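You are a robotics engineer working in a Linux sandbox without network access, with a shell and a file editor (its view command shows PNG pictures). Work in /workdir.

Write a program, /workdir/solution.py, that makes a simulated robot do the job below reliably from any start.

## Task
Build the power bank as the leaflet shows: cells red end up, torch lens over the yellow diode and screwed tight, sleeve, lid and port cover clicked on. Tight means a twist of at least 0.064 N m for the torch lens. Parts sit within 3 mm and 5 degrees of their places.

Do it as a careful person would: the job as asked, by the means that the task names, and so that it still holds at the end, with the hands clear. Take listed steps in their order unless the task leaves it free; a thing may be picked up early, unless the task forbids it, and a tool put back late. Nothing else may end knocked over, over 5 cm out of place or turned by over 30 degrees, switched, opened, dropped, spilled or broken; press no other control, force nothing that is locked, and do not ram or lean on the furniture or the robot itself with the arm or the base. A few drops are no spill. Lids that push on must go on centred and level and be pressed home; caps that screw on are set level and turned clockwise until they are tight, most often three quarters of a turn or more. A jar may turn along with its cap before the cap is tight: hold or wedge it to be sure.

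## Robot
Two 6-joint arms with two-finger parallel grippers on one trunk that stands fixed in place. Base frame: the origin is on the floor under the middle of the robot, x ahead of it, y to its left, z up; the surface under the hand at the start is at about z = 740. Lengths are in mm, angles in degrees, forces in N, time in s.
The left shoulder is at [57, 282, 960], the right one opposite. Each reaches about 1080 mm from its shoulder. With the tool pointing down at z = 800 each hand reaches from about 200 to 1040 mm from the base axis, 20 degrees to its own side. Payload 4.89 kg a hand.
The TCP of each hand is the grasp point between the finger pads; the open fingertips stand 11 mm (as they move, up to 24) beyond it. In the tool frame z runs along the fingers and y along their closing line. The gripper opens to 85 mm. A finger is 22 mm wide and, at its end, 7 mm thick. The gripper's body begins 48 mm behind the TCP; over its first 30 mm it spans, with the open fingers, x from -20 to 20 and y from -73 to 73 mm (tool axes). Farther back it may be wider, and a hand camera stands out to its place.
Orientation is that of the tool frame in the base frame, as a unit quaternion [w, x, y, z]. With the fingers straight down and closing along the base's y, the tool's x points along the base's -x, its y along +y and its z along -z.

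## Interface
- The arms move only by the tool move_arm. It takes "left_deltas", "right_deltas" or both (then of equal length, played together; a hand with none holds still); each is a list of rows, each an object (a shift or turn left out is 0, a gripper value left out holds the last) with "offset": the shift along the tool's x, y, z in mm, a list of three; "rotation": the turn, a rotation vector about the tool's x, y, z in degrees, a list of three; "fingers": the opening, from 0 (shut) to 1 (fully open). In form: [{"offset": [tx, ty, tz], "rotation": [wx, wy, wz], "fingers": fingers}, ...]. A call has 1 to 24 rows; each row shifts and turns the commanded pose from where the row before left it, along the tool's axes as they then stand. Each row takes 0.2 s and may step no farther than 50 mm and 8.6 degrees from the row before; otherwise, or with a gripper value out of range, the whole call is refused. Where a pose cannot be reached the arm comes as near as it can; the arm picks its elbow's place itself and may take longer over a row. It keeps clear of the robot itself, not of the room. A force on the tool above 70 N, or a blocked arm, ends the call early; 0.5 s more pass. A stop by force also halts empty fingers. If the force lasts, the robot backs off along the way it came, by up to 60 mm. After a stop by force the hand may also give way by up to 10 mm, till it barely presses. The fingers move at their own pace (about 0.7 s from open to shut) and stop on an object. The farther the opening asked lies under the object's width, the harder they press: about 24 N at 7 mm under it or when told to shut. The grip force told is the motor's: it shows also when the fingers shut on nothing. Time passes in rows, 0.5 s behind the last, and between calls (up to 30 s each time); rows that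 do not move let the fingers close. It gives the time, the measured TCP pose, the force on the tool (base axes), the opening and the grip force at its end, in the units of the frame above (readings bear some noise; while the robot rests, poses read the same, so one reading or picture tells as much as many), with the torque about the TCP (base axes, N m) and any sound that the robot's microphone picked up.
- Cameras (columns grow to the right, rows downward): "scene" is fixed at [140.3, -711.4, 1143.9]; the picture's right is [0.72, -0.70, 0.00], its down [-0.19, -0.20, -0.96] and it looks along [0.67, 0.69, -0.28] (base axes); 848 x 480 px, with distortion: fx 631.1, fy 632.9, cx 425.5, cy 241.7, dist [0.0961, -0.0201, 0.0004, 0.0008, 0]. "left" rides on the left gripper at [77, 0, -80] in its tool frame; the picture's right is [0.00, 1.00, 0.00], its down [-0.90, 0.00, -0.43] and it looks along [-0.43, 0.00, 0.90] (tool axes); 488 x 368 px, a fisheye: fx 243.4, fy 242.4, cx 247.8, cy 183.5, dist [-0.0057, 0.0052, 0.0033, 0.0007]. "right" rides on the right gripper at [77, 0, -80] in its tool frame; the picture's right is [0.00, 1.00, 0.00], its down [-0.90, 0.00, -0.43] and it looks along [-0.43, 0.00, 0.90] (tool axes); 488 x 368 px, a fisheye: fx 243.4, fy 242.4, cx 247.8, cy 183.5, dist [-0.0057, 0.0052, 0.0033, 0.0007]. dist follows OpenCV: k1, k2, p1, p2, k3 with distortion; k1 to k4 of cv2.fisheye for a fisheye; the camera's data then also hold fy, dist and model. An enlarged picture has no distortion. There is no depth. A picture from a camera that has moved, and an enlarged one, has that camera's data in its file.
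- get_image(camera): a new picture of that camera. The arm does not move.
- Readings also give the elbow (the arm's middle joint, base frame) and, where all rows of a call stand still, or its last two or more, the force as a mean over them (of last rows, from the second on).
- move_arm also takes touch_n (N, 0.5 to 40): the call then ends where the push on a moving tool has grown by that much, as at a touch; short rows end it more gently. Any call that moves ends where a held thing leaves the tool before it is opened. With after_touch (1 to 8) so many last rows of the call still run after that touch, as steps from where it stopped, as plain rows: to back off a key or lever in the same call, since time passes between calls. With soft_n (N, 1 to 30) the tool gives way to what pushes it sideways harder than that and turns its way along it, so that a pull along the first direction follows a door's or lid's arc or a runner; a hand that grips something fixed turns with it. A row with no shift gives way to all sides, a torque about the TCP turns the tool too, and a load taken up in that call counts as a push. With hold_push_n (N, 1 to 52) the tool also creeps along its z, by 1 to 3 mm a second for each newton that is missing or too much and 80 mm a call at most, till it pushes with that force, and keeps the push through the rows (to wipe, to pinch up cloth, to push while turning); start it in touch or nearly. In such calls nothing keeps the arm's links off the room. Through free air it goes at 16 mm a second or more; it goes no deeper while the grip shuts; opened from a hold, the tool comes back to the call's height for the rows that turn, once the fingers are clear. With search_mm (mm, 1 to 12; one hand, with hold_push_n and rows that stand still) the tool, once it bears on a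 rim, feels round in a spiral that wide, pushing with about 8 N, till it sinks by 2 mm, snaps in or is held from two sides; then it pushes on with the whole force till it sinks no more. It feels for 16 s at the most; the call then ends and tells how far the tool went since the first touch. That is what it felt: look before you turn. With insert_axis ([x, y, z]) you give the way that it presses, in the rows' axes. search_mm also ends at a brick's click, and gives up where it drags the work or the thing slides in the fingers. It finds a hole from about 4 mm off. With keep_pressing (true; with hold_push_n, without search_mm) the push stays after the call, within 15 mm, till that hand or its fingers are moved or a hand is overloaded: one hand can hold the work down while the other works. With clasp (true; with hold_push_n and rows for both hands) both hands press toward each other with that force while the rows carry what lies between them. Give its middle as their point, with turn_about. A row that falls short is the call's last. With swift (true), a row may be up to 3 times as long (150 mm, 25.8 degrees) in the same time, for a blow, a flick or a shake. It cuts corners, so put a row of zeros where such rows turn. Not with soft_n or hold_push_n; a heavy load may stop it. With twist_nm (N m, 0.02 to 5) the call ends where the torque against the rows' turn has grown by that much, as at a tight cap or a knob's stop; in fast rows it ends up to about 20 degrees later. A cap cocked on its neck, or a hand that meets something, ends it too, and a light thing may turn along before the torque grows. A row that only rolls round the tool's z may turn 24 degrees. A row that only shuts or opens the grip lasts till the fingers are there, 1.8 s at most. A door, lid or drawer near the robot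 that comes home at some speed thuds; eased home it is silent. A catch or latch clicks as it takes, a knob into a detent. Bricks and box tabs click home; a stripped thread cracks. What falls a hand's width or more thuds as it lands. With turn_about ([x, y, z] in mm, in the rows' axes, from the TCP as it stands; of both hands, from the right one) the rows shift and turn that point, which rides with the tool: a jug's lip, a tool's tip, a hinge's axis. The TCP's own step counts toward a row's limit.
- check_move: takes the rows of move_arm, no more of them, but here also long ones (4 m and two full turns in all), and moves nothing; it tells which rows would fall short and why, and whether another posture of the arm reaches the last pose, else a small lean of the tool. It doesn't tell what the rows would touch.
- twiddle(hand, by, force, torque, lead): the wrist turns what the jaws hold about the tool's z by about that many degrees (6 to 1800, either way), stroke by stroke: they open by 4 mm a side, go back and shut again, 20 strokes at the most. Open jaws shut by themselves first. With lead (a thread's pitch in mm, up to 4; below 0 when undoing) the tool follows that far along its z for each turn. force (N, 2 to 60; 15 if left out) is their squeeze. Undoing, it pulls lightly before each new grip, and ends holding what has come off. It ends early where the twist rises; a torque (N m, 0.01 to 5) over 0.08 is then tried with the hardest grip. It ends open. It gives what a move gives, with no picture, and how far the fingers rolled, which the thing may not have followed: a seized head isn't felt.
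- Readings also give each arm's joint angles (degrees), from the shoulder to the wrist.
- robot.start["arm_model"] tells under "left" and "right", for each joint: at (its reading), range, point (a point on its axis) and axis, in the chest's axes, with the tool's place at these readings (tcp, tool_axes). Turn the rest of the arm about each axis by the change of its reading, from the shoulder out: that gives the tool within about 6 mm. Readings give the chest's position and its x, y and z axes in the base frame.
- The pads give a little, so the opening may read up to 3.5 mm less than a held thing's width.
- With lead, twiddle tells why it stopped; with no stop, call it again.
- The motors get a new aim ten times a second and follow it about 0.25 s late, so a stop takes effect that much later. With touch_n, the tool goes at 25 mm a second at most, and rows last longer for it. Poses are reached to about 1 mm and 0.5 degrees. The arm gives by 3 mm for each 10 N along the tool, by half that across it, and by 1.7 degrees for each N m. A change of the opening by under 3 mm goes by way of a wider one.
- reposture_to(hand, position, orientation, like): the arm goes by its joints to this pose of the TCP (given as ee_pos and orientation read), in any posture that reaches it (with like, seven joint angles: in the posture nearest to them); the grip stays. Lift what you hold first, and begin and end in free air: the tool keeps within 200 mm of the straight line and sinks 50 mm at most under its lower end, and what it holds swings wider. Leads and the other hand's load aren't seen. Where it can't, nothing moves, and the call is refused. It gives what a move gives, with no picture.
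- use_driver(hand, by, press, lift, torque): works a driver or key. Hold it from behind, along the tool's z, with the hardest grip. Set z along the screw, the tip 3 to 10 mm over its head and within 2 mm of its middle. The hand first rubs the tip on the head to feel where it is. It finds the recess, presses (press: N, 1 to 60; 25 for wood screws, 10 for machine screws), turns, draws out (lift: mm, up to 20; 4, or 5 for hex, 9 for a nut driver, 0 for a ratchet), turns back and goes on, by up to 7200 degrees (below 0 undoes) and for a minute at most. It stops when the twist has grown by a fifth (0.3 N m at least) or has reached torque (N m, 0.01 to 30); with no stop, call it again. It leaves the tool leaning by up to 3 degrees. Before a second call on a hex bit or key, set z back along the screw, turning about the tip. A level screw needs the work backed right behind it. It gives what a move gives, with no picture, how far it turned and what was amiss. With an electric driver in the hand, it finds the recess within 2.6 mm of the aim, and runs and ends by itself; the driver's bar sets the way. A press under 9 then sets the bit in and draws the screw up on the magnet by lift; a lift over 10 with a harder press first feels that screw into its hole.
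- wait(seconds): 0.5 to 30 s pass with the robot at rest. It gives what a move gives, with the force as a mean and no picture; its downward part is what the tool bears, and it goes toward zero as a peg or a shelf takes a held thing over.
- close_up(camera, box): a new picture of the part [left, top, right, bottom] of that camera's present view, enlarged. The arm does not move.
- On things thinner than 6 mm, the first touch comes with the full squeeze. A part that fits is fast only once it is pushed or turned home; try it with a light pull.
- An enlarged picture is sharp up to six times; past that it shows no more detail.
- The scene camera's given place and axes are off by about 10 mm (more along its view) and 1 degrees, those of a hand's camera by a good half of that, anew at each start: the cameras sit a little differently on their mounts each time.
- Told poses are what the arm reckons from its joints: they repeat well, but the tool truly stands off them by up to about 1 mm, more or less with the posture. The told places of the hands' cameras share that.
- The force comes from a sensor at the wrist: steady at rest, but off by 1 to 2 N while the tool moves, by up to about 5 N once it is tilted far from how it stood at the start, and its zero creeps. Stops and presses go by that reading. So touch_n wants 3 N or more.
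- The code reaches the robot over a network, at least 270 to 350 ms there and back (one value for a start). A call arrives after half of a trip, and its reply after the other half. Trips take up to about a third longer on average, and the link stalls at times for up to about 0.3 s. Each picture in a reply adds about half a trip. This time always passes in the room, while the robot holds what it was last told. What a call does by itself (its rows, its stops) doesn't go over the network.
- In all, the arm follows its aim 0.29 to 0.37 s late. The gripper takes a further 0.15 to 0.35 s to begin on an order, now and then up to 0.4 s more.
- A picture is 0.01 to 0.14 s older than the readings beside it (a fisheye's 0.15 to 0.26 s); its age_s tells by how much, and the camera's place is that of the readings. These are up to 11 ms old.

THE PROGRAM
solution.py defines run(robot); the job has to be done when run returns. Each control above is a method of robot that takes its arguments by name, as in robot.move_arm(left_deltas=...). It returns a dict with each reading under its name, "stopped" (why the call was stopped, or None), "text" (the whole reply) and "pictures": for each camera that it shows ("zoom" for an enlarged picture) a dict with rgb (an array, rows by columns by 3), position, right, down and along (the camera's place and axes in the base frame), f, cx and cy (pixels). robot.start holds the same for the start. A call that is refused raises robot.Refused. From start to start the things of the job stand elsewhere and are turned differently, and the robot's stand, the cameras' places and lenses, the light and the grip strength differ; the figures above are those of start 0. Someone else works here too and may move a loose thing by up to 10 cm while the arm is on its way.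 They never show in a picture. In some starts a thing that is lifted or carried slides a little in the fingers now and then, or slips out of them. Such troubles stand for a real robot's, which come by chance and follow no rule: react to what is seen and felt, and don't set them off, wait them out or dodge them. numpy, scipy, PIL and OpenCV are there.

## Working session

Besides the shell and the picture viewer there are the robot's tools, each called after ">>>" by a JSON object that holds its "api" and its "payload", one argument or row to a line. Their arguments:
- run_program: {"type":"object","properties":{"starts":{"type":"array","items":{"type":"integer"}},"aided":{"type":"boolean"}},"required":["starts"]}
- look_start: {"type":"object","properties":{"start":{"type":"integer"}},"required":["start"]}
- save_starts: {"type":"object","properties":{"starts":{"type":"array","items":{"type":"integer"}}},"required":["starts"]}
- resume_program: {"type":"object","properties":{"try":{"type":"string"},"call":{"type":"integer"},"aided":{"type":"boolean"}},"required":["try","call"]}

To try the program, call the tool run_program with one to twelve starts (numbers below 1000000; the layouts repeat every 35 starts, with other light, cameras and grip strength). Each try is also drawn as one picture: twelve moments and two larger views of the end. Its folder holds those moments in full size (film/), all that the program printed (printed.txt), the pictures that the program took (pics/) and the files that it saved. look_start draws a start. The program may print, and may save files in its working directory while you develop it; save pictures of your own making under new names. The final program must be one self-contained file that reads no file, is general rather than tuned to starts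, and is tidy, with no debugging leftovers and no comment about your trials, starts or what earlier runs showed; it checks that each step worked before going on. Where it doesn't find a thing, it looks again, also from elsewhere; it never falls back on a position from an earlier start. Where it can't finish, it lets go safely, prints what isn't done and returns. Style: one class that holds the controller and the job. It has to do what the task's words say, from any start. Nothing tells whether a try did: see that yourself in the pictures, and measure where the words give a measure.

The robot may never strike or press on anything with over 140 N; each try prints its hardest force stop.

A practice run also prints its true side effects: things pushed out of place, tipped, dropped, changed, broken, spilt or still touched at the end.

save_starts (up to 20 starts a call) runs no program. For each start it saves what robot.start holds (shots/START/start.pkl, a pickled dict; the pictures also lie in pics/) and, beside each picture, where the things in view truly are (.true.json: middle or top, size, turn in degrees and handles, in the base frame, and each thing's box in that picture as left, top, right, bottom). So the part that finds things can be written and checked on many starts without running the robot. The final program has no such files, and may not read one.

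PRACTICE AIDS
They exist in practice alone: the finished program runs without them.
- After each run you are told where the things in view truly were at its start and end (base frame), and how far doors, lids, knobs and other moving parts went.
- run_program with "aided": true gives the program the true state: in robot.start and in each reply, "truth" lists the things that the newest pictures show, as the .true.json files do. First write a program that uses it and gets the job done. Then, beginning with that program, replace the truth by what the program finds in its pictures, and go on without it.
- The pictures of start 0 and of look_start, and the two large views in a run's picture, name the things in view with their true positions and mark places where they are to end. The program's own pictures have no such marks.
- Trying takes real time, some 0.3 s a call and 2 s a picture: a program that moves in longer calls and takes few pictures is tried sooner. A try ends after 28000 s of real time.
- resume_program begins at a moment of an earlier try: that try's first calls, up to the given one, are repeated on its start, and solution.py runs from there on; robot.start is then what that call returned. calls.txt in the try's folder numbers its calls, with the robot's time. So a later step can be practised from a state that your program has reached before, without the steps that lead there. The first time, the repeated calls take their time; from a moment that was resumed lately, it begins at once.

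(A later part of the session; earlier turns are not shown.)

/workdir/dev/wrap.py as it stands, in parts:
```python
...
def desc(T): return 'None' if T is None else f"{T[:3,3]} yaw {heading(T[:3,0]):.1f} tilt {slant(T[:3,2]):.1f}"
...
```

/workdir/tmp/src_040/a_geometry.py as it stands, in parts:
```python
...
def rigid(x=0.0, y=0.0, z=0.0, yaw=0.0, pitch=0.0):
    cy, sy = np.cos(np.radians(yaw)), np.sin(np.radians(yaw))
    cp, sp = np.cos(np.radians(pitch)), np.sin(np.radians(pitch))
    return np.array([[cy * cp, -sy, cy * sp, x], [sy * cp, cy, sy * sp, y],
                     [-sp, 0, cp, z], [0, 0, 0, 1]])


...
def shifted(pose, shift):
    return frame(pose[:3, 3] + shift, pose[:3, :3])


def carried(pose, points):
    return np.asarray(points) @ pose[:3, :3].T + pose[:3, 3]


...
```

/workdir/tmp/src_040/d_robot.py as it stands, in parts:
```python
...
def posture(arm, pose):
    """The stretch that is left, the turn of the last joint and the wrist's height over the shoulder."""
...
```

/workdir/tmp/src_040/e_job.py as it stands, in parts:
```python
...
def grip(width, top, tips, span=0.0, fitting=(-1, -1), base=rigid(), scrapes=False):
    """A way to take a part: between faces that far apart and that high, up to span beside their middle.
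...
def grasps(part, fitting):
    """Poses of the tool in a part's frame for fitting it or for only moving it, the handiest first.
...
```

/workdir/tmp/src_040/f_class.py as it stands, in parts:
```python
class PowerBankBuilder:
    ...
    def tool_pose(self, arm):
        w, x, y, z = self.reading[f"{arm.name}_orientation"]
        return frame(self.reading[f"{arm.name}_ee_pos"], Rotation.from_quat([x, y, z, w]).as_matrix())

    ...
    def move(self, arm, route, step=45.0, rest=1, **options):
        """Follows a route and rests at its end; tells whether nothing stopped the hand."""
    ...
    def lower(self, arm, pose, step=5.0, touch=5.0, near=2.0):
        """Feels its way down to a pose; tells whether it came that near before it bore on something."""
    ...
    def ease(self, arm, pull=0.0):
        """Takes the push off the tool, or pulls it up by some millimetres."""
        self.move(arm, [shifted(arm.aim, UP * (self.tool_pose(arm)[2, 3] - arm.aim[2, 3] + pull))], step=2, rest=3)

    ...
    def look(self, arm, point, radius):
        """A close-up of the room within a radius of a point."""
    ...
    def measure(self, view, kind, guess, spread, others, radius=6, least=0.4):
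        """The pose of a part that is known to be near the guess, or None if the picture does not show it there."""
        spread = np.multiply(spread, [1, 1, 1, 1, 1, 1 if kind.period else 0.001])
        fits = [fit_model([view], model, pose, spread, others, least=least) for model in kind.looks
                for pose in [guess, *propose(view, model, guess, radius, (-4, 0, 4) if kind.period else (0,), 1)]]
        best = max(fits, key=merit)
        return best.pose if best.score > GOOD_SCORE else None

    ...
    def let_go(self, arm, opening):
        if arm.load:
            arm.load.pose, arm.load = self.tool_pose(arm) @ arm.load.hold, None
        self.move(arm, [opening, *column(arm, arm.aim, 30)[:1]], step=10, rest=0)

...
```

>>> {"api": "resume_program", "payload": {
  "try": "040_start17",
  "call": 690,
  "aided": true
}}

```text
start 17: the program ran to its end; ended at 2430 s after 32 calls; force stops 0; side effects: pb lens is still touched; picture: runs/043_start17/film.png
truly, at the start (base frame, mm): minus plate middle [760.0, -200.0, 757.0], turned -90.0 degrees; deep cell holder middle [825.0, -195.0, 763.0], turned -86.0 degrees; battery cell middle [755.0, 297.0, 780.0], turned -66.0 degrees; battery cell middle [745.0, 213.0, 780.0], turned -43.0 degrees; battery cell middle [745.0, 171.0, 780.0], turned 4.0 degrees; battery cell middle [745.0, 129.0, 780.0], turned 51.0 degrees; battery cell middle [745.0, 87.0, 780.0], turned 98.0 degrees; battery cell middle [805.0, 255.0, 780.0], turned 145.0 degrees; battery cell middle [805.0, 213.0, 780.0], turned -168.0 degrees; battery cell middle [805.0, 171.0, 780.0], turned -121.0 degrees; battery cell middle [805.0, 129.0, 780.0], turned -74.0 degrees; battery cell middle [805.0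, 87.0, 780.0], turned -27.0 degrees; shallow cell holder middle [694.0, -59.0, 756.0], turned 34.0 degrees; plus plate middle [842.0, -340.0, 757.0], turned -90.0 degrees; circuit board middle [925.0, -200.0, 760.0], turned -90.0 degrees; case sleeve middle [915.0, 240.0, 785.0], turned -90.0 degrees
truly, at the end (base frame, mm): deep cell holder middle [865.0, -45.0, 769.0], turned -90.0 degrees; case sleeve middle [865.0, -46.0, 808.0], turned -90.0 degrees; top lid middle [865.0, -46.0, 850.0], turned -90.0 degrees; torch lens middle [865.0, -84.0, 861.0], turned -60.0 degrees; port cover middle [911.0, -349.0, 753.0], turned -5.0 degrees; bottom shell middle [865.0, -45.0, 753.0], turned -90.0 degrees; beige job board middle [845.0, -45.0, 772.0], turned -90.0 degrees; power bank leaflet middle [1109.0, -57.0, 873.0], turned -91.0 degrees
 (0, 0, 0) [0. 0. 0.] [1.4, -1.1, 1.1] [0.14, 0.17, 0.02] None
 (0, 0, -2) [ 0.1  0.  -0.1] [0.9, -1.3, 4.3] [0.16, 0.22, 0.03] None
 (0, 0, -4) [ 0.3  0.  -0.2] [0.6, -1.4, 7.6] [0.16, 0.25, 0.04] None
 (0, 0, -6) [ 0.6  0.  -0.1] [0.1, -1.3, 11.0] [0.11, 0.26, 0.07] None
 (0, 0, -3) [ 0.4 -0.2 -0.1] [1.4, 0.2, 6.3] [0.12, 0.17, 0.05] None
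 (0, 0, 0) [ 0.6 -0.1  0.1] [1.5, -0.6, 1.5] [0.11, 0.19, 0.04] None
 (0, 0, 1) [ 0.8 -0.4  1.2] [1.3, -1.1, 1.3] [0.19, 0.21, 0.03] None
 (0, 0, 2) [ 0.7 -0.2  1.9] [1.6, -0.9, -0.3] [0.15, 0.24, 0.02] None
 (0, 0, 3) [ 0.6 -0.3  2.4] [2.0, -1.1, -0.1] [0.19, 0.29, 0.02] None
 (0, 0, 2) [0.2 0.  1.7] [2.1, -0.9, 0.0] [0.13, 0.26, 0.0] None
 (0, 0, 1) [0.2 0.  1.5] [1.9, -1.1, 0.3] [0.16, 0.25, 0.01] None
 (0, 0, 0) [0.2 0.2 0.9] [2.0, -1.0, 2.9] [0.15, 0.25, 0.02] None
 (0, 0, -1) [ 0.3 -0.1  0.2] [1.8, -1.2, 4.2] [0.24, 0.28, 0.03] None
 (0, 0, -2) [ 0.2  0.2 -0.1] [2.0, -0.6, 4.8] [0.14, 0.29, 0.05] None
 (0, 0, 0) [-0.1 -0.2  0. ] [1.7, -0.9, 1.2] [0.06, 0.24, 0.04] None
 (0, 0, 2) [ 0.  -0.3  1.6] [1.8, -1.0, -0.2] [0.13, 0.21, 0.03] None
 (0, 0, 4) [ 0.  -0.1  3.9] [1.6, -1.4, -0.5] [0.18, 0.23, 0.03] None
 (0, 0, 6) [0.  0.1 5.3] [1.5, -1.4, -0.1] [0.2, 0.22, 0.02] None
 (0, 0, 4) [ 0.1 -0.4  3.6] [1.6, -1.0, 0.4] [0.16, 0.23, 0.03] None
 (0, 0, 2) [0.  0.  1.5] [2.0, -0.6, 0.3] [0.13, 0.25, 0.04] None
 (0, 0, 0) [ 0.3 -0.3  1. ] [1.6, -1.5, 3.4] [0.23, 0.2, 0.04] None
 (0, 0, -2) [0. 0. 0.] [1.1, -1.0, 6.1] [0.18, 0.22, 0.04] None
 (0, 0, 0) [0.  0.  0.1] [1.5, -0.9, 1.9] [0.17, 0.18, 0.04] None
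 (0, 0, 2) [ 0.1 -0.1  1.8] [1.5, -0.8, -0.1] [0.14, 0.2, 0.03] None
 (0, 0, 4) [ 0.3 -0.2  3.8] [2.0, -1.0, 0.2] [0.16, 0.28, 0.04] None
 (0, 0, 6) [ 0.3 -0.3  5.5] [1.7, -1.2, 0.0] [0.17, 0.24, 0.03] None
 (0, 0, 8) [ 0.5 -0.5  7.9] [1.9, -1.3, -0.2] [0.2, 0.28, 0.04] None
 (0, 0, 10) [ 0.3 -0.4  9.3] [2.0, -1.2, 0.1] [0.2, 0.29, 0.01] None
 (0, 0, 12) [ 0.3 -0.4 11.8] [1.5, -1.0, 0.0] [0.15, 0.23, 0.03] None
 (0, 0, 14) [ 0.5 -0.5 13.6] [1.7, -1.2, 0.0] [0.17, 0.25, 0.02] None
case sleeve [865.0, -46.0, 808.0] -90.0 0
top lid [865.0, -46.0, 850.0] -90.0 0
torch lens [865.0, -84.0, 861.0] -60.0 0
port cover [911.0, -349.0, 753.0] -5.0 0
bottom shell [865.0, -45.0, 753.0] -90.0 0
beige job board [845.0, -45.0, 772.0] -90.0 0
power bank leaflet [1109.0, -57.0, 873.0] -91.0 0
calls 710 pics 0 real s 130 cpu 1
```

```bash
cd /workdir; cat > dev/mode.py <<'E'
b.reading=spy.start
arm=b.arms[0]; arm.aim=b.tool_pose(arm); arm.load=None
z0=arm.aim.copy()
def go(d,yaw=0,rest=4):
    b.move(arm,[shifted(z0,np.array(d,float))@rigid(yaw=yaw)],step=2,rest=rest); h=b.reading.get('heard'); print(d,yaw,b.tool_pose(arm)[:3,3]-z0[:3,3],b.reading['right_wrist_force'],b.reading['right_ft_torque'],h); return h
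b.grip(arm,0)
for dz in (-4,-8,-12,-16,0): 
    if go((0,0,dz)): break
else:
  for lift in (8,11,15,22,35):
    go((0,0,lift))
    if go((0,0,2)) or go((0,0,0)) or go((0,0,-3)): break
print('pull')
for dz in (0,1,2,3,4,6,8,10):
    if go((0,0,dz)): break
r=spy.r.get_image(camera='right')
for t in (r.get('truth') or []): print(t['name'],t['centre'],t['yaw'],t['tilt'])
E
```

```text
(no output)
```

>>> {"api": "resume_program", "payload": {
  "try": "040_start17",
  "call": 690,
  "aided": true
}}

```text
start 17: the program ran to its end; ended at 2383 s after 7 calls; force stops 0; side effects: pb lid is still touched; pb lens is still touched; picture: runs/044_start17/film.png
truly, at the start (base frame, mm): minus plate middle [760.0, -200.0, 757.0], turned -90.0 degrees; deep cell holder middle [825.0, -195.0, 763.0], turned -86.0 degrees; battery cell middle [755.0, 297.0, 780.0], turned -66.0 degrees; battery cell middle [745.0, 213.0, 780.0], turned -43.0 degrees; battery cell middle [745.0, 171.0, 780.0], turned 4.0 degrees; battery cell middle [745.0, 129.0, 780.0], turned 51.0 degrees; battery cell middle [745.0, 87.0, 780.0], turned 98.0 degrees; battery cell middle [805.0, 255.0, 780.0], turned 145.0 degrees; battery cell middle [805.0, 213.0, 780.0], turned -168.0 degrees; battery cell middle [805.0, 171.0, 780.0], turned -121.0 degrees; battery cell middle [805.0, 129.0, 780.0], turned -74.0 degrees; battery cell middle [805.0, 87.0, 780.0], turned -27.0 degrees; shallow cell holder middle [694.0, -59.0, 756.0], turned 34.0 degrees; plus plate middle [842.0, -340.0, 757.0], turned -90.0 degrees; circuit board middle [925.0, -200.0, 760.0], turned -90.0 degrees; case sleeve middle [915.0, 240.0, 785.0], turned -90.0 degrees
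truly, at the end (base frame, mm): case sleeve middle [865.0, -45.0, 795.0], turned -90.0 degrees; top lid middle [864.0, -46.0, 840.0], turned -90.0 degrees; torch lens middle [865.0, -84.0, 851.0], turned -59.0 degrees; port cover middle [911.0, -349.0, 753.0], turned -5.0 degrees; bottom shell middle [865.0, -45.0, 753.0], turned -90.0 degrees; beige job board middle [845.0, -45.0, 772.0], turned -90.0 degrees; power bank leaflet middle [1109.0, -57.0, 873.0], turned -91.0 degrees
(0, 0, -4) 0 [ 0.2  0.  -0.2] [0.5, -1.3, 7.7] [0.14, 0.23, 0.04] None
(0, 0, -8) 0 [ 0.6  0.  -0.1] [-0.5, -1.8, 14.4] [0.14, 0.28, 0.08] None
(0, 0, -12) 0 [ 0.7  0.1 -1. ] [-0.7, -0.2, 18.9] [0.18, 0.28, -0.03] None
(0, 0, -16) 0 [ 1.2  0.1 -4. ] [-0.3, -0.9, 20.4] [0.23, 0.38, -0.03] snap
pull
(0, 0, 0) 0 [ 0.1 -0.6  0.4] [2.2, -0.5, 1.4] [0.21, 0.25, -0.02] pop
case sleeve [865.0, -45.0, 795.0] -90.0 0
top lid [864.0, -46.0, 840.0] -90.0 0
torch lens [865.0, -84.0, 851.0] -59.0 0
port cover [911.0, -349.0, 753.0] -5.0 0
bottom shell [865.0, -45.0, 753.0] -90.0 0
beige job board [845.0, -45.0, 772.0] -90.0 0
power bank leaflet [1109.0, -57.0, 873.0] -91.0 0
calls 685 pics 0 real s 31 cpu 1
```

```bash
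cd /workdir; cat > dev/mode.py <<'E'
b.reading=spy.start
arm=b.arms[0]; arm.aim=b.tool_pose(arm); arm.load=None
lens0=arm.aim.copy()
def go(d,yaw=0,rest=4):
    b.move(arm,[shifted(z0,np.array(d,float))@rigid(yaw=yaw)],step=2,rest=rest); h=b.reading.get('heard'); print(d,yaw,b.tool_pose(arm)[:3,3]-z0[:3,3],b.reading['right_wrist_force'],b.reading['right_ft_torque'],h); return h
def where():
    r=spy.r.get_image(camera='right')
    print([(t['name'],t['centre'],t['yaw'],t['tilt']) for t in (r.get('truth') or []) if t['name'] in ('case sleeve','top lid','torch lens','bottom shell')])
b.let_go(arm,70)
place=b.stack@STEPS[-3].offset
g=grasps(Record(kind=KINDS['lid'],pose=place),True)[0]
tools=[p@g.tool for p in (place,place@rigid(yaw=180))]
tool=min(tools,key=lambda t:abs(posture(arm,t).roll))
b.move(arm,[shifted(tool,35*UP)]); b.lower(arm,tool); b.grip(arm,0); b.move(arm,[],rest=3)
z0=arm.aim.copy(); print(b.reading['right_wrist_force'],b.reading['right_grip_width'])
def press():
    print('press')
    for dz in np.arange(0,-20,-1.5):
        if go((0,0,dz)): break
    go((0,0,0))
press()
print('pull')
for dz in np.arange(1,14):
    if go((0,0,dz)): break
where()
press()
print('x')
for d in np.arange(0.5,8,.5):
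    if go((d,0,0)): break
where()
go((0,0,0)); press()
print('y')
for d in np.arange(0.5,8,.5):
    if go((0,d,0)): break
where()
go((0,0,0)); press()
print('yaw')
for d in np.arange(0.5,8,.5):
    if go((0,0,0),d): break
where()
E
```

```text
(no output)
```

>>> {"api": "resume_program", "payload": {
  "try": "040_start17",
  "call": 690,
  "aided": true
}}

```text
start 17: the program ran to its end; ended at 2629 s after 128 calls; force stops 0; side effects: pb lid is still touched; picture: runs/045_start17/film.png
truly, at the start (base frame, mm): minus plate middle [760.0, -200.0, 757.0], turned -90.0 degrees; deep cell holder middle [825.0, -195.0, 763.0], turned -86.0 degrees; battery cell middle [755.0, 297.0, 780.0], turned -66.0 degrees; battery cell middle [745.0, 213.0, 780.0], turned -43.0 degrees; battery cell middle [745.0, 171.0, 780.0], turned 4.0 degrees; battery cell middle [745.0, 129.0, 780.0], turned 51.0 degrees; battery cell middle [745.0, 87.0, 780.0], turned 98.0 degrees; battery cell middle [805.0, 255.0, 780.0], turned 145.0 degrees; battery cell middle [805.0, 213.0, 780.0], turned -168.0 degrees; battery cell middle [805.0, 171.0, 780.0], turned -121.0 degrees; battery cell middle [805.0, 129.0, 780.0], turned -74.0 degrees; battery cell middle [805.0, 87.0, 780.0], turned -27.0 degrees; shallow cell holder middle [694.0, -59.0, 756.0], turned 34.0 degrees; plus plate middle [842.0, -340.0, 757.0], turned -90.0 degrees; circuit board middle [925.0, -200.0, 760.0], turned -90.0 degrees; case sleeve middle [915.0, 240.0, 785.0], turned -90.0 degrees
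truly, at the end (base frame, mm): case sleeve middle [865.0, -45.0, 795.0], turned -92.0 degrees; top lid middle [865.0, -45.0, 836.0], turned -93.0 degrees; torch lens middle [863.0, -83.0, 847.0], turned -63.0 degrees; port cover middle [911.0, -349.0, 753.0], turned -5.0 degrees; bottom shell middle [865.0, -45.0, 753.0], turned -91.0 degrees; beige job board middle [845.0, -45.0, 772.0], turned -90.0 degrees; power bank leaflet middle [1109.0, -57.0, 873.0], turned -91.0 degrees
5)) 0 [-0.02  0.36 -1.05] [0.6, 0.1, 5.8] [0.25, 0.23, 0.03] None
(0, 0, np.float64(-3.0)) 0 [ 0.08  0.36 -1.15] [0.4, -1.0, 7.5] [0.23, 0.15, 0.03] None
(0, 0, np.float64(-4.5)) 0 [ 0.58  0.46 -1.05] [-0.2, -1.2, 10.5] [0.21, 0.13, 0.02] None
(0, 0, np.float64(-6.0)) 0 [ 0.58  0.36 -1.15] [0.6, 0.0, 12.0] [0.21, 0.12, 0.04] None
(0, 0, np.float64(-7.5)) 0 [ 0.58  0.26 -1.15] [0.3, 0.0, 15.4] [0.19, 0.15, 0.04] None
(0, 0, np.float64(-9.0)) 0 [ 0.58  0.16 -1.25] [0.0, 0.1, 17.1] [0.17, 0.15, 0.04] None
(0, 0, np.float64(-10.5)) 0 [ 0.68  0.06 -1.25] [-0.3, -0.1, 20.3] [0.15, 0.24, 0.04] None
(0, 0, np.float64(-12.0)) 0 [ 0.68  0.16 -1.25] [-0.4, -0.6, 21.9] [0.19, 0.27, 0.04] None
(0, 0, np.float64(-13.5)) 0 [ 0.68  0.16 -1.35] [-0.6, -0.7, 25.1] [0.2, 0.3, 0.03] None
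(0, 0, np.float64(-15.0)) 0 [ 0.68  0.26 -1.35] [0.5, -1.6, 26.5] [0.16, 0.29, 0.05] None
(0, 0, np.float64(-16.5)) 0 [ 0.88  0.26 -1.35] [-0.9, -0.8, 28.6] [0.18, 0.34, 0.03] None
(0, 0, np.float64(-18.0)) 0 [ 0.78  0.36 -1.45] [0.1, -2.0, 31.3] [0.17, 0.39, 0.05] None
(0, 0, np.float64(-19.5)) 0 [ 0.98  0.36 -1.45] [-1.5, -0.9, 33.6] [0.16, 0.41, 0.03] None
(0, 0, 0) 0 [ 0.78  0.16 -1.05] [2.6, 0.1, 4.3] [0.28, 0.07, 0.06] None
yaw
(0, 0, 0) 0.5 [ 0.28 -0.24 -1.05] [2.3, -0.5, 4.1] [0.01, 0.07, 0.07] None
(0, 0, 0) 1.0 [ 0.28 -0.04 -1.15] [1.7, -0.7, 4.0] [0.14, 0.13, 0.09] None
(0, 0, 0) 1.5 [ 0.38  0.06 -1.15] [2.8, -1.1, 4.3] [0.18, 0.12, 0.18] None
(0, 0, 0) 2.0 [ 0.58  0.06 -1.15] [2.4, -1.1, 4.3] [0.04, 0.07, 0.22] None
(0, 0, 0) 2.5 [ 0.48  0.16 -1.15] [4.8, -0.9, 3.4] [0.14, -0.12, 0.56] None
(0, 0, 0) 3.0 [ 0.38 -0.04 -1.15] [3.7, 0.2, 3.9] [0.06, 0.0, 0.84] None
(0, 0, 0) 3.5 [ 0.78  0.06 -1.15] [3.2, -1.1, 4.6] [0.18, 0.04, 1.06] None
(0, 0, 0) 4.0 [ 0.78  0.06 -1.15] [3.2, -1.1, 4.5] [0.18, 0.03, 1.05] None
(0, 0, 0) 4.5 [ 0.48  0.26 -1.15] [3.2, -1.1, 4.1] [0.17, 0.01, 1.29] None
(0, 0, 0) 5.0 [ 0.38 -0.04 -1.25] [3.6, 0.4, 4.1] [0.0, -0.03, 1.38] None
(0, 0, 0) 5.5 [ 0.68  0.06 -1.15] [2.9, -0.8, 4.3] [0.05, -0.01, 1.52] None
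(0, 0, 0) 6.0 [ 0.18  0.16 -1.25] [3.2, -1.0, 4.5] [0.03, 0.09, 1.67] None
(0, 0, 0) 6.5 [ 0.28  0.26 -1.25] [3.2, -1.2, 4.6] [0.07, 0.11, 1.79] None
(0, 0, 0) 7.0 [-0.02  0.16 -1.35] [4.2, 0.3, 4.1] [0.2, 0.17, 1.66] pop, snap
[('case sleeve', [865.0, -45.0, 795.0], -92.0, 0), ('top lid', [865.0, -45.0, 836.0], -93.0, 0), ('torch lens', [863.0, -83.0, 847.0], -63.0, 0), ('bottom shell', [865.0, -45.0, 753.0], -91.0, 0)]
calls 803 pics 0 real s 583 cpu 1
```

```bash
cd /workdir; sed -e 's/np.float64//g' runs/045_start17/printed.txt | cut -c1-220
```

```text
[1.6, -0.9, 4.2] 51.4
press
(0, 0, (0.0)) 0 [-0.02 -0.04  0.55] [1.8, -1.0, 4.0] [0.18, 0.26, 0.03] None
(0, 0, (-1.5)) 0 [-0.02 -0.04  0.45] [1.4, -1.2, 5.8] [0.2, 0.23, 0.03] None
(0, 0, (-3.0)) 0 [-0.02 -0.04  0.45] [1.4, -1.3, 7.3] [0.19, 0.28, 0.03] None
(0, 0, (-4.5)) 0 [0.08 0.06 0.45] [1.2, -1.4, 10.6] [0.18, 0.33, 0.03] None
(0, 0, (-6.0)) 0 [0.18 0.06 0.35] [1.1, -1.4, 12.1] [0.17, 0.35, 0.02] None
(0, 0, (-7.5)) 0 [0.28 0.16 0.35] [0.6, -2.0, 15.4] [0.2, 0.4, 0.04] None
(0, 0, (-9.0)) 0 [0.48 0.26 0.35] [0.3, -1.9, 17.1] [0.15, 0.44, 0.08] None
(0, 0, (-10.5)) 0 [0.68 0.36 0.05] [-0.1, -2.2, 20.4] [0.18, 0.48, 0.09] None
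(0, 0, (-12.0)) 0 [0.48 0.26 0.05] [1.0, -0.4, 21.8] [0.13, 0.42, 0.09] None
(0, 0, (-13.5)) 0 [0.78 0.36 0.05] [-0.7, -2.1, 25.2] [0.13, 0.51, 0.1] None
(0, 0, (-15.0)) 0 [ 0.68  0.36 -0.05] [0.3, -0.9, 26.8] [0.12, 0.45, 0.09] None
(0, 0, (-16.5)) 0 [ 0.88  0.36 -0.25] [-1.3, -1.6, 30.1] [0.17, 0.38, 0.09] None
(0, 0, (-18.0)) 0 [ 0.88  0.46 -0.35] [0.1, -2.7, 31.5] [0.15, 0.39, 0.09] None
(0, 0, (-19.5)) 0 [ 1.08  0.46 -0.45] [-1.7, -1.9, 33.3] [0.17, 0.4, 0.06] None
(0, 0, 0) 0 [ 0.48  0.56 -0.05] [2.6, -1.4, 3.7] [0.32, 0.0, 0.01] None
pull
(0, 0, np.int64(1)) 0 [-0.12  0.46  0.15] [1.7, -1.6, 1.9] [0.29, 0.15, 0.04] None
(0, 0, np.int64(2)) 0 [0.18 0.76 1.35] [2.2, -0.9, 1.0] [0.26, 0.16, 0.04] None
(0, 0, np.int64(3)) 0 [0.38 0.66 2.05] [2.0, -1.1, -0.1] [0.25, 0.21, 0.03] None
(0, 0, np.int64(4)) 0 [0.18 0.46 3.15] [2.3, -0.6, -0.1] [0.24, 0.24, 0.03] None
(0, 0, np.int64(5)) 0 [0.18 0.46 3.75] [2.0, -1.2, -0.1] [0.22, 0.29, 0.05] None
(0, 0, np.int64(6)) 0 [0.38 0.66 4.95] [1.9, -1.4, 0.1] [0.24, 0.27, 0.05] None
(0, 0, np.int64(7)) 0 [0.38 0.36 5.55] [2.1, -1.0, -0.1] [0.19, 0.3, 0.04] None
(0, 0, np.int64(8)) 0 [0.28 0.66 7.35] [1.6, -1.0, 0.2] [0.18, 0.24, 0.04] None
(0, 0, np.int64(9)) 0 [0.28 0.46 7.75] [1.8, -1.2, 0.1] [0.22, 0.28, 0.03] None
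(0, 0, np.int64(10)) 0 [0.38 0.66 8.95] [2.0, -0.9, -0.1] [0.17, 0.29, 0.01] None
(0, 0, np.int64(11)) 0 [ 0.28  0.56 10.05] [2.2, -1.2, -0.3] [0.22, 0.3, 0.01] None
(0, 0, np.int64(12)) 0 [-0.32 -0.04 10.95] [2.3, -0.2, 0.0] [0.13, 0.29, 0.02] None
(0, 0, np.int64(13)) 0 [-0.32 -0.24 12.05] [2.2, -0.9, -0.1] [0.19, 0.29, 0.01] None
[('case sleeve', [864.0, -46.0, 807.0], -90.0, 1), ('top lid', [865.0, -45.0, 848.0], -90.0, 1), ('torch lens', [865.0, -83.0, 859.0], -60.0, 1), ('bottom shell', [865.0, -45.0, 753.0], -90.0, 0)]
press
(0, 0, (0.0)) 0 [0.08 0.26 0.55] [2.2, -0.7, 4.3] [0.16, 0.27, 0.05] None
(0, 0, (-1.5)) 0 [0.08 0.26 0.05] [0.9, -1.9, 6.8] [0.3, 0.23, 0.03] None
(0, 0, (-3.0)) 0 [0.48 0.56 0.05] [0.2, -1.7, 9.2] [0.25, 0.16, 0.03] None
(0, 0, (-4.5)) 0 [ 0.38  0.46 -0.05] [1.1, -0.6, 10.4] [0.22, 0.14, 0.02] None
(0, 0, (-6.0)) 0 [ 0.48  0.36 -0.05] [1.0, -0.3, 11.9] [0.18, 0.15, 0.03] None
(0, 0, (-7.5)) 0 [ 0.68  0.46 -0.15] [-0.6, -2.0, 15.6] [0.19, 0.26, 0.03] None
(0, 0, (-9.0)) 0 [ 0.68  0.46 -0.15] [0.6, -0.7, 17.1] [0.18, 0.3, 0.03] None
(0, 0, (-10.5)) 0 [ 0.68  0.46 -0.25] [0.0, -1.1, 20.6] [0.22, 0.28, 0.03] None
(0, 0, (-12.0)) 0 [ 0.48  0.56 -0.25] [1.4, -2.0, 22.1] [0.19, 0.28, 0.04] None
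(0, 0, (-13.5)) 0 [ 0.68  0.56 -0.25] [0.0, -1.2, 25.6] [0.19, 0.37, 0.03] None
(0, 0, (-15.0)) 0 [ 0.78  0.56 -0.25] [-0.6, -1.2, 27.1] [0.17, 0.36, 0.02] None
(0, 0, (-16.5)) 0 [ 0.68  0.66 -0.35] [0.4, -2.7, 30.4] [0.21, 0.39, 0.03] None
(0, 0, (-18.0)) 0 [ 0.88  0.66 -0.35] [-1.2, -1.5, 32.4] [0.14, 0.41, 0.03] None
(0, 0, (-19.5)) 0 [ 1.08  0.66 -0.75] [-0.4, -2.8, 34.6] [0.14, 0.38, 0.04] None
(0, 0, 0) 0 [ 0.38  0.56 -0.45] [3.0, -1.1, 4.2] [0.23, 0.04, 0.01] None
x
((0.5), 0, 0) 0 [ 0.38  0.56 -0.45] [2.1, -1.3, 4.2] [0.21, 0.08, 0.01] None
((1.0), 0, 0) 0 [ 0.78  0.46 -0.35] [1.2, -0.4, 4.2] [0.23, 0.15, 0.01] None
((1.5), 0, 0) 0 [ 0.88  0.36 -0.35] [1.3, -0.4, 4.3] [0.21, 0.15, 0.03] None
((2.0), 0, 0) 0 [ 1.58  0.66 -0.25] [0.3, -0.9, 5.1] [0.15, 0.24, 0.02] None
((2.5), 0, 0) 0 [ 1.58  0.66 -0.25] [0.4, -0.7, 5.0] [0.14, 0.22, 0.01] None
((3.0), 0, 0) 0 [ 1.98  0.76 -0.25] [0.2, -0.2, 4.9] [0.2, 0.23, 0.03] None
((3.5), 0, 0) 0 [ 1.98  0.66 -0.25] [0.1, -0.4, 4.9] [0.22, 0.21, 0.02] None
((4.0), 0, 0) 0 [ 2.88  0.66 -0.25] [-0.9, -0.1, 5.0] [0.19, 0.38, 0.03] None
((4.5), 0, 0) 0 [ 2.88  0.66 -0.25] [-0.8, -0.5, 5.0] [0.21, 0.37, 0.05] None
((5.0), 0, 0) 0 [ 3.38  0.56 -0.25] [-1.6, -0.5, 5.2] [0.19, 0.37, 0.08] None
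((5.5), 0, 0) 0 [ 3.58  0.26 -0.15] [-1.2, -0.6, 5.1] [0.21, 0.39, 0.08] None
((6.0), 0, 0) 0 [ 3.78  0.26 -0.15] [-1.6, -0.3, 5.3] [0.17, 0.44, 0.1] None
((6.5), 0, 0) 0 [ 4.18  0.56 -0.15] [-3.4, -1.8, 6.0] [0.2, 0.55, 0.09] None
((7.0), 0, 0) 0 [ 4.18  0.66 -0.15] [-3.3, -1.5, 5.8] [0.2, 0.55, 0.1] None
((7.5), 0, 0) 0 [ 4.58  0.66 -0.05] [-4.1, -0.5, 6.7] [0.17, 0.63, 0.09] None
[('case sleeve', [868.0, -45.0, 795.0], -90.0, 2), ('top lid', [869.0, -45.0, 837.0], -90.0, 2), ('torch lens', [870.0, -83.0, 848.0], -60.0, 2), ('bottom shell', [866.0, -45.0, 753.0], -90.0, 0)]
(0, 0, 0) 0 [ 0.68  0.36 -0.35] [3.3, -1.7, 3.8] [0.25, 0.11, 0.0] None
press
(0, 0, (0.0)) 0 [ 0.58  0.46 -0.35] [2.9, -1.2, 4.2] [0.24, 0.14, 0.02] None
(0, 0, (-1.5)) 0 [ 0.28  0.26 -0.45] [2.9, -0.3, 5.1] [0.22, 0.15, 0.03] None
(0, 0, (-3.0)) 0 [ 0.18  0.36 -0.55] [2.0, -0.7, 8.8] [0.22, 0.12, 0.02] None
(0, 0, (-4.5)) 0 [ 0.48  0.46 -0.55] [1.1, -2.0, 10.8] [0.21, 0.19, 0.02] None
(0, 0, (-6.0)) 0 [ 0.48  0.36 -0.65] [1.4, -0.6, 12.0] [0.17, 0.12, 0.03] None
(0, 0, (-7.5)) 0 [ 0.58  0.36 -0.65] [1.4, -0.8, 15.3] [0.18, 0.18, 0.03] None
(0, 0, (-9.0)) 0 [ 0.58  0.36 -0.65] [1.2, -1.1, 17.0] [0.21, 0.19, 0.03] None
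(0, 0, (-10.5)) 0 [ 0.68  0.36 -0.75] [0.5, -1.3, 20.4] [0.2, 0.21, 0.01] None
(0, 0, (-12.0)) 0 [ 0.68  0.36 -0.75] [0.2, -1.4, 21.9] [0.19, 0.24, 0.02] None
(0, 0, (-13.5)) 0 [ 0.78  0.36 -0.85] [-0.2, -1.4, 25.5] [0.17, 0.29, 0.03] None
(0, 0, (-15.0)) 0 [ 0.68  0.56 -0.85] [1.3, -2.2, 26.7] [0.14, 0.3, 0.03] None
(0, 0, (-16.5)) 0 [ 0.88  0.56 -0.85] [-0.6, -1.8, 30.4] [0.17, 0.34, 0.04] None
(0, 0, (-18.0)) 0 [ 0.98  0.56 -0.85] [-1.2, -1.8, 32.4] [0.16, 0.36, 0.04] None
(0, 0, (-19.5)) 0 [ 0.88  0.86 -1.75] [0.4, -2.5, 34.3] [0.09, 0.43, 0.03] None
(0, 0, 0) 0 [ 0.78  0.66 -1.35] [3.0, -0.4, 4.0] [0.24, 0.08, 0.03] None
y
(0, (0.5), 0) 0 [ 0.18  0.46 -0.95] [2.9, -1.9, 4.6] [0.29, 0.1, 0.03] None
(0, (1.0), 0) 0 [ 0.08  0.46 -0.85] [2.7, -1.2, 4.4] [0.22, 0.11, 0.01] None
(0, (1.5), 0) 0 [-0.22  0.76 -0.95] [2.9, -2.5, 4.2] [0.27, 0.05, 0.0] None
(0, (2.0), 0) 0 [-0.12  1.76 -0.95] [2.5, -2.9, 4.5] [0.22, 0.1, 0.0] None
(0, (2.5), 0) 0 [-0.12  1.86 -0.95] [2.3, -2.5, 4.9] [0.21, 0.07, 0.0] None
(0, (3.0), 0) 0 [-0.12  2.16 -0.95] [2.3, -4.3, 5.2] [0.25, 0.12, 0.02] None
(0, (3.5), 0) 0 [-0.12  2.26 -0.95] [2.3, -4.0, 5.0] [0.22, 0.1, 0.05] None
(0, (4.0), 0) 0 [-0.12  2.46 -0.85] [2.1, -4.4, 5.0] [0.19, 0.11, 0.08] None
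(0, (4.5), 0) 0 [ 0.28  2.86 -0.75] [1.1, -5.3, 5.9] [0.08, 0.17, 0.14] None
(0, (5.0), 0) 0 [-0.12  2.96 -0.65] [2.4, -5.4, 5.1] [0.08, 0.07, 0.13] None
(0, (5.5), 0) 0 [ 0.08  3.46 -0.45] [2.4, -6.2, 6.1] [-0.05, 0.15, 0.13] None
(0, (6.0), 0) 0 [ 0.18  3.56 -0.35] [2.1, -6.8, 5.8] [-0.06, 0.14, 0.12] None
(0, (6.5), 0) 0 [ 0.18  3.66 -0.35] [2.2, -6.6, 5.6] [-0.07, 0.14, 0.12] None
(0, (7.0), 0) 0 [ 0.08  4.06 -0.05] [1.7, -8.6, 5.7] [-0.28, 0.14, 0.11] None
(0, (7.5), 0) 0 [ 0.08  4.16 -0.05] [1.5, -8.5, 6.0] [-0.25, 0.1, 0.11] None
[('case sleeve', [865.0, -42.0, 796.0], -90.0, 1), ('top lid', [865.0, -41.0, 837.0], -90.0, 1), ('torch lens', [865.0, -79.0, 849.0], -60.0, 1), ('bottom shell', [865.0, -44.0, 753.0], -90.0, 0)]
(0, 0, 0) 0 [-0.42  0.76 -1.05] [2.2, 0.9, 2.8] [0.26, 0.15, 0.05] None
press
(0, 0, (0.0)) 0 [-0.42  0.56 -1.05] [2.3, -0.1, 3.0] [0.27, 0.2, 0.05] None
(0, 0, (-1.5)) 0 [-0.02  0.36 -1.05] [0.6, 0.1, 5.8] [0.25, 0.23, 0.03] None
(0, 0, (-3.0)) 0 [ 0.08  0.36 -1.15] [0.4, -1.0, 7.5] [0.23, 0.15, 0.03] None
(0, 0, (-4.5)) 0 [ 0.58  0.46 -1.05] [-0.2, -1.2, 10.5] [0.21, 0.13, 0.02] None
(0, 0, (-6.0)) 0 [ 0.58  0.36 -1.15] [0.6, 0.0, 12.0] [0.21, 0.12, 0.04] None
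(0, 0, (-7.5)) 0 [ 0.58  0.26 -1.15] [0.3, 0.0, 15.4] [0.19, 0.15, 0.04] None
(0, 0, (-9.0)) 0 [ 0.58  0.16 -1.25] [0.0, 0.1, 17.1] [0.17, 0.15, 0.04] None
(0, 0, (-10.5)) 0 [ 0.68  0.06 -1.25] [-0.3, -0.1, 20.3] [0.15, 0.24, 0.04] None
(0, 0, (-12.0)) 0 [ 0.68  0.16 -1.25] [-0.4, -0.6, 21.9] [0.19, 0.27, 0.04] None
(0, 0, (-13.5)) 0 [ 0.68  0.16 -1.35] [-0.6, -0.7, 25.1] [0.2, 0.3, 0.03] None
(0, 0, (-15.0)) 0 [ 0.68  0.26 -1.35] [0.5, -1.6, 26.5] [0.16, 0.29, 0.05] None
(0, 0, (-16.5)) 0 [ 0.88  0.26 -1.35] [-0.9, -0.8, 28.6] [0.18, 0.34, 0.03] None
(0, 0, (-18.0)) 0 [ 0.78  0.36 -1.45] [0.1, -2.0, 31.3] [0.17, 0.39, 0.05] None
(0, 0, (-19.5)) 0 [ 0.98  0.36 -1.45] [-1.5, -0.9, 33.6] [0.16, 0.41, 0.03] None
(0, 0, 0) 0 [ 0.78  0.16 -1.05] [2.6, 0.1, 4.3] [0.28, 0.07, 0.06] None
yaw
(0, 0, 0) 0.5 [ 0.28 -0.24 -1.05] [2.3, -0.5, 4.1] [0.01, 0.07, 0.07] None
(0, 0, 0) 1.0 [ 0.28 -0.04 -1.15] [1.7, -0.7, 4.0] [0.14, 0.13, 0.09] None
(0, 0, 0) 1.5 [ 0.38  0.06 -1.15] [2.8, -1.1, 4.3] [0.18, 0.12, 0.18] None
(0, 0, 0) 2.0 [ 0.58  0.06 -1.15] [2.4, -1.1, 4.3] [0.04, 0.07, 0.22] None
(0, 0, 0) 2.5 [ 0.48  0.16 -1.15] [4.8, -0.9, 3.4] [0.14, -0.12, 0.56] None
(0, 0, 0) 3.0 [ 0.38 -0.04 -1.15] [3.7, 0.2, 3.9] [0.06, 0.0, 0.84] None
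(0, 0, 0) 3.5 [ 0.78  0.06 -1.15] [3.2, -1.1, 4.6] [0.18, 0.04, 1.06] None
(0, 0, 0) 4.0 [ 0.78  0.06 -1.15] [3.2, -1.1, 4.5] [0.18, 0.03, 1.05] None
(0, 0, 0) 4.5 [ 0.48  0.26 -1.15] [3.2, -1.1, 4.1] [0.17, 0.01, 1.29] None
(0, 0, 0) 5.0 [ 0.38 -0.04 -1.25] [3.6, 0.4, 4.1] [0.0, -0.03, 1.38] None
(0, 0, 0) 5.5 [ 0.68  0.06 -1.15] [2.9, -0.8, 4.3] [0.05, -0.01, 1.52] None
(0, 0, 0) 6.0 [ 0.18  0.16 -1.25] [3.2, -1.0, 4.5] [0.03, 0.09, 1.67] None
(0, 0, 0) 6.5 [ 0.28  0.26 -1.25] [3.2, -1.2, 4.6] [0.07, 0.11, 1.79] None
(0, 0, 0) 7.0 [-0.02  0.16 -1.35] [4.2, 0.3, 4.1] [0.2, 0.17, 1.66] pop, snap
[('case sleeve', [865.0, -45.0, 795.0], -92.0, 0), ('top lid', [865.0, -45.0, 836.0], -93.0, 0), ('torch lens', [863.0, -83.0, 847.0], -63.0, 0), ('bottom shell', [865.0, -45.0, 753.0], -91.0, 0)]
calls 803 pics 0 real s 583 cpu 1
```

```bash
cd /workdir; cat > dev/mode.py <<'E'
b.reading=spy.start
arm=b.arms[0]; arm.aim=b.tool_pose(arm); arm.load=None
def go(d,yaw=0,rest=4):
    b.move(arm,[shifted(z0,np.array(d,float))@rigid(yaw=yaw)],step=2,rest=rest); h=b.reading.get('heard'); print(np.array(d),yaw,b.tool_pose(arm)[:3,3]-z0[:3,3],b.reading['right_wrist_force'],b.reading['right_ft_torque'],h); return h
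def where():
    r=spy.r.get_image(camera='right')
    print([(t['name'],t['centre'],t['yaw'],t['tilt']) for t in (r.get('truth') or []) if t['name'] in ('case sleeve','top lid','torch lens','bottom shell')])
b.let_go(arm,70)
place=b.stack@STEPS[-3].offset
g=grasps(Record(kind=KINDS['lid'],pose=place),True)[0]
tools=[p@g.tool for p in (place,place@rigid(yaw=180))]
tool=min(tools,key=lambda t:abs(posture(arm,t).roll))
b.move(arm,[shifted(tool,35*UP),0])
where()
v=b.look(arm,carried(place,14*UP),85)
print(desc(b.measure(v,KINDS['lid'],place,[2,2,2,2,2,2],NOTHING)),desc(place), desc(b.bench))
b.lower(arm,tool,2,3); b.ease(arm); z0=arm.aim.copy()
got=False
for dz in np.arange(0,-20,-3):
    got=go((0,0,dz))
    if got: break
b.move(arm,[shifted(tool,35*UP),68]); where()
if not got:
    t2=shifted(tool,-20*UP)
    b.lower(arm,t2); b.grip(arm,0); b.move(arm,[],rest=3); z0=arm.aim.copy(); print('gripped',b.reading.get('heard'),b.reading['right_wrist_force'],b.reading['right_grip_width'])
    for dz in (0,-2,-4,-8,-12,0,5,15,5,0,-2,-4,-8,-12):
        if go((0,0,dz)): break
    where()
E
```

```text
(no output)
```

>>> {"api": "resume_program", "payload": {
  "try": "040_start17",
  "call": 690,
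  "aided": true
}}

```text
start 17: the program ran to its end; ended at 2417 s after 23 calls; force stops 0; side effects: pb sleeve is still touched; pb lid is still touched; picture: runs/046_start17/film.png
truly, at the start (base frame, mm): minus plate middle [760.0, -200.0, 757.0], turned -90.0 degrees; deep cell holder middle [825.0, -195.0, 763.0], turned -86.0 degrees; battery cell middle [755.0, 297.0, 780.0], turned -66.0 degrees; battery cell middle [745.0, 213.0, 780.0], turned -43.0 degrees; battery cell middle [745.0, 171.0, 780.0], turned 4.0 degrees; battery cell middle [745.0, 129.0, 780.0], turned 51.0 degrees; battery cell middle [745.0, 87.0, 780.0], turned 98.0 degrees; battery cell middle [805.0, 255.0, 780.0], turned 145.0 degrees; battery cell middle [805.0, 213.0, 780.0], turned -168.0 degrees; battery cell middle [805.0, 171.0, 780.0], turned -121.0 degrees; battery cell middle [805.0, 129.0, 780.0], turned -74.0 degrees; battery cell middle [805.0, 87.0, 780.0], turned -27.0 degrees; shallow cell holder middle [694.0, -59.0, 756.0], turned 34.0 degrees; plus plate middle [842.0, -340.0, 757.0], turned -90.0 degrees; circuit board middle [925.0, -200.0, 760.0], turned -90.0 degrees; case sleeve middle [915.0, 240.0, 785.0], turned -90.0 degrees
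truly, at the end (base frame, mm): case sleeve middle [865.0, -45.0, 795.0], turned -90.0 degrees; top lid middle [865.0, -45.0, 836.0], turned -90.0 degrees; torch lens middle [865.0, -83.0, 847.0], turned -60.0 degrees; port cover middle [911.0, -349.0, 753.0], turned -5.0 degrees; bottom shell middle [865.0, -45.0, 753.0], turned -90.0 degrees; beige job board middle [845.0, -45.0, 772.0], turned -90.0 degrees; power bank leaflet middle [1109.0, -57.0, 873.0], turned -91.0 degrees
[('case sleeve', [865.0, -45.0, 795.0], -90.0, 0), ('top lid', [865.0, -45.0, 836.0], -90.0, 0), ('torch lens', [865.0, -83.0, 847.0], -60.0, 0), ('bottom shell', [865.0, -45.0, 753.0], -90.0, 0)]
[864.6  -39.15 826.7 ] yaw -90.4 tilt 0.4 [865.03 -45.   827.5 ] yaw -90.4 tilt 0.0 [863.36 -45.44 748.  ] yaw -0.1 tilt 0.0
[0 0 0] 0 [0.07 0.   0.  ] [1.6, -1.1, 1.2] [0.19, 0.24, 0.02] None
[ 0  0 -3] 0 [ 0.07  0.1  -2.1 ] [1.9, -1.2, 3.5] [0.24, 0.24, 0.02] None
[ 0  0 -6] 0 [ 0.27  0.2  -2.2 ] [1.2, -1.5, 8.4] [0.23, 0.29, 0.03] None
[ 0  0 -9] 0 [ 0.57  0.3  -2.3 ] [0.3, -2.0, 13.6] [0.25, 0.3, 0.06] None
[  0   0 -12] 0 [ 0.47  0.1  -2.3 ] [1.1, -0.6, 18.4] [0.09, 0.27, 0.14] None
[  0   0 -15] 0 [ 0.67  0.1  -2.4 ] [-1.1, -2.3, 23.5] [0.05, 0.37, 0.15] None
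[  0   0 -18] 0 [ 0.47  0.   -2.5 ] [0.2, -1.3, 28.6] [0.12, 0.3, 0.14] None
[('case sleeve', [865.0, -45.0, 795.0], -90.0, 0), ('top lid', [865.0, -45.0, 836.0], -90.0, 0), ('torch lens', [865.0, -83.0, 847.0], -60.0, 0), ('bottom shell', [865.0, -45.0, 753.0], -90.0, 0)]
gripped None [2.2, -1.4, 1.4] 51.4
[0 0 0] 0 [-0.23  0.21  0.13] [2.1, -1.3, 1.7] [0.22, 0.31, 0.04] None
[ 0  0 -2] 0 [-0.03  0.51  0.13] [2.7, -0.6, 4.8] [0.21, 0.31, 0.05] snap
[('case sleeve', [865.0, -45.0, 795.0], -90.0, 0), ('top lid', [865.0, -45.0, 836.0], -90.0, 0), ('torch lens', [865.0, -83.0, 847.0], -60.0, 0), ('bottom shell', [865.0, -45.0, 753.0], -90.0, 0)]
calls 699 pics 1 real s 84 cpu 1
```

```bash
cd /workdir; cat > dev/mode.py <<'E'
b.reading=spy.start
arm=b.arms[0]; arm.aim=b.tool_pose(arm); arm.load=None
lens0=arm.aim.copy()
def go(d,yaw=0,rest=3,quiet=False):
    b.move(arm,[shifted(z0,np.array(d,float))@rigid(yaw=yaw)],step=2,rest=rest); h=b.reading.get('heard')
    if h or not quiet: print(np.array(d),yaw,b.tool_pose(arm)[:3,3]-z0[:3,3],b.reading['right_wrist_force'],b.reading['right_ft_torque'],h)
    return h
def where():
    r=spy.r.get_image(camera='right')
    print([(t['name'],t['centre'],t['yaw'],t['tilt']) for t in (r.get('truth') or []) if t['name'] in ('case sleeve','top lid','torch lens','bottom shell')])
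place=b.stack@STEPS[-3].offset
g=grasps(Record(kind=KINDS['lid'],pose=place),True)[0]
tools=[p@g.tool for p in (place,place@rigid(yaw=180))]
tool=min(tools,key=lambda t:abs(posture(arm,t).roll))
def relatch():
    global z0
    b.let_go(arm,70)
    for depth,most in ((20,-5),(0,-14)):
        b.move(arm,[shifted(tool,35*UP)])
        b.lower(arm,shifted(tool,-depth*UP)); b.grip(arm,0); print('grip',depth,b.reading.get('heard')); z0=arm.aim.copy()
        got=any(go((0,0,dz),quiet=True) for dz in np.arange(-2,most,-2))
        go((0,0,0),quiet=True); b.let_go(arm,70)
        if got: break
    b.move(arm,[shifted(lens0,35*UP),41]); b.lower(arm,lens0); b.grip(arm,0); print('lens',b.reading.get('heard')); z0=arm.aim.copy(); go((0,0,0))
for way in ((1,0,0),(0,1,0),(0,0,1)):
    relatch(); print('way',way)
    for d in np.arange(1,14):
        if go(d*np.array(way)): break
    where(); go((0,0,0))
E
```

```text
(no output)
```

>>> {"api": "resume_program", "payload": {
  "try": "040_start17",
  "call": 690,
  "aided": true
}}

```text
start 17: the program ran to its end; ended at 2551 s after 87 calls; force stops 0; side effects: pb lens is still touched; picture: runs/047_start17/film.png
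truly, at the start (base frame, mm): minus plate middle [760.0, -200.0, 757.0], turned -90.0 degrees; deep cell holder middle [825.0, -195.0, 763.0], turned -86.0 degrees; battery cell middle [755.0, 297.0, 780.0], turned -66.0 degrees; battery cell middle [745.0, 213.0, 780.0], turned -43.0 degrees; battery cell middle [745.0, 171.0, 780.0], turned 4.0 degrees; battery cell middle [745.0, 129.0, 780.0], turned 51.0 degrees; battery cell middle [745.0, 87.0, 780.0], turned 98.0 degrees; battery cell middle [805.0, 255.0, 780.0], turned 145.0 degrees; battery cell middle [805.0, 213.0, 780.0], turned -168.0 degrees; battery cell middle [805.0, 171.0, 780.0], turned -121.0 degrees; battery cell middle [805.0, 129.0, 780.0], turned -74.0 degrees; battery cell middle [805.0, 87.0, 780.0], turned -27.0 degrees; shallow cell holder middle [694.0, -59.0, 756.0], turned 34.0 degrees; plus plate middle [842.0, -340.0, 757.0], turned -90.0 degrees; circuit board middle [925.0, -200.0, 760.0], turned -90.0 degrees; case sleeve middle [915.0, 240.0, 785.0], turned -90.0 degrees
truly, at the end (base frame, mm): case sleeve middle [865.0, -45.0, 795.0], turned -90.0 degrees; top lid middle [865.0, -45.0, 837.0], turned -89.0 degrees; torch lens middle [865.0, -83.0, 848.0], turned -59.0 degrees; port cover middle [911.0, -349.0, 753.0], turned -5.0 degrees; bottom shell middle [865.0, -45.0, 753.0], turned -90.0 degrees; beige job board middle [845.0, -45.0, 772.0], turned -90.0 degrees; power bank leaflet middle [1109.0, -57.0, 873.0], turned -91.0 degrees
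.8, 4.6] [0.36, 0.44, -0.02] None
[6 0 0] 0 [4.6  0.25 0.96] [-2.5, -0.5, 4.3] [0.33, 0.41, -0.03] None
[7 0 0] 0 [5.5  0.25 1.16] [-2.3, -0.6, 4.0] [0.37, 0.41, -0.06] None
[8 0 0] 0 [6.5  0.15 1.36] [-2.5, -0.8, 5.4] [0.37, 0.41, -0.08] None
[9 0 0] 0 [7.7  0.25 1.46] [-2.2, -0.7, 5.2] [0.37, 0.45, -0.08] None
[10  0  0] 0 [9.1  0.35 1.86] [-2.5, -2.1, 5.1] [0.38, 0.39, -0.07] None
[11  0  0] 0 [9.6  0.45 1.96] [-2.3, -1.8, 5.8] [0.36, 0.42, -0.06] None
[12  0  0] 0 [10.6   0.15  1.96] [-2.3, -0.6, 6.4] [0.34, 0.43, -0.06] None
[13  0  0] 0 [11.9   0.15  1.96] [-1.9, -0.5, 6.0] [0.35, 0.49, -0.06] None
[('case sleeve', [871.0, -45.0, 798.0], -90.0, 7), ('top lid', [876.0, -45.0, 839.0], -90.0, 7), ('torch lens', [878.0, -83.0, 850.0], -60.0, 7), ('bottom shell', [866.0, -45.0, 756.0], -90.0, 7)]
[0 0 0] 0 [ 0.   -0.05 -0.34] [2.8, 0.0, 0.7] [0.02, 0.2, -0.06] None
grip 20 None
grip 0 None
lens None
[0 0 0] 0 [0.21 0.37 0.04] [1.9, -0.3, 1.7] [0.14, 0.28, 0.02] None
way (0, 1, 0)
[0 1 0] 0 [-0.19  0.57  0.04] [3.3, -2.3, 1.4] [0.08, 0.2, -0.01] None
[0 2 0] 0 [-0.19  0.67  0.24] [1.9, -4.3, 1.4] [-0.01, 0.24, -0.03] None
[0 3 0] 0 [0.31 2.27 0.64] [1.5, -3.7, 2.1] [0.01, 0.26, 0.0] pop
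[('case sleeve', [866.0, -43.0, 795.0], -90.0, 0), ('top lid', [866.0, -43.0, 837.0], -90.0, 0), ('torch lens', [866.0, -81.0, 848.0], -59.0, 0), ('bottom shell', [865.0, -44.0, 753.0], -90.0, 0)]
[0 0 0] 0 [-0.29  0.17  0.14] [1.9, 0.0, 2.1] [0.2, 0.31, 0.05] None
grip 20 None
[ 0  0 -2] 0 [ 0.33 -0.33 -0.16] [1.7, -1.4, 4.7] [0.2, 0.32, 0.05] snap
lens None
[0 0 0] 0 [0.21 0.07 0.31] [2.1, -0.5, 1.8] [0.13, 0.28, 0.03] None
way (0, 0, 1)
[0 0 1] 0 [0.21 0.07 0.31] [2.3, -0.7, 1.8] [0.14, 0.3, 0.03] None
[0 0 2] 0 [0.21 0.17 0.41] [1.8, -0.7, -1.0] [0.17, 0.23, 0.02] None
[0 0 3] 0 [0.31 0.17 0.51] [1.9, -0.3, -3.8] [0.1, 0.23, 0.02] None
[0 0 4] 0 [0.41 0.47 1.41] [2.0, 0.0, -5.1] [0.05, 0.21, 0.0] None
[0 0 5] 0 [0.01 0.27 2.21] [2.2, 0.7, -5.9] [0.09, 0.26, 0.0] None
[0 0 6] 0 [-0.19  0.07  3.61] [2.6, 1.4, -5.2] [0.15, 0.21, -0.02] None
[0 0 7] 0 [0.01 0.17 4.11] [2.4, 1.2, -6.1] [0.03, 0.27, -0.02] None
[0 0 8] 0 [-0.09  0.17  8.51] [1.9, -0.9, 1.1] [0.15, 0.26, 0.01] pop
[('case sleeve', [865.0, -45.0, 795.0], -90.0, 0), ('top lid', [865.0, -45.0, 844.0], -89.0, 1), ('torch lens', [865.0, -83.0, 855.0], -59.0, 1), ('bottom shell', [865.0, -45.0, 753.0], -90.0, 0)]
[0 0 0] 0 [-0.19 -0.13  1.21] [1.9, -1.2, 4.3] [0.2, 0.27, 0.05] None
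calls 763 pics 0 real s 251 cpu 1
```

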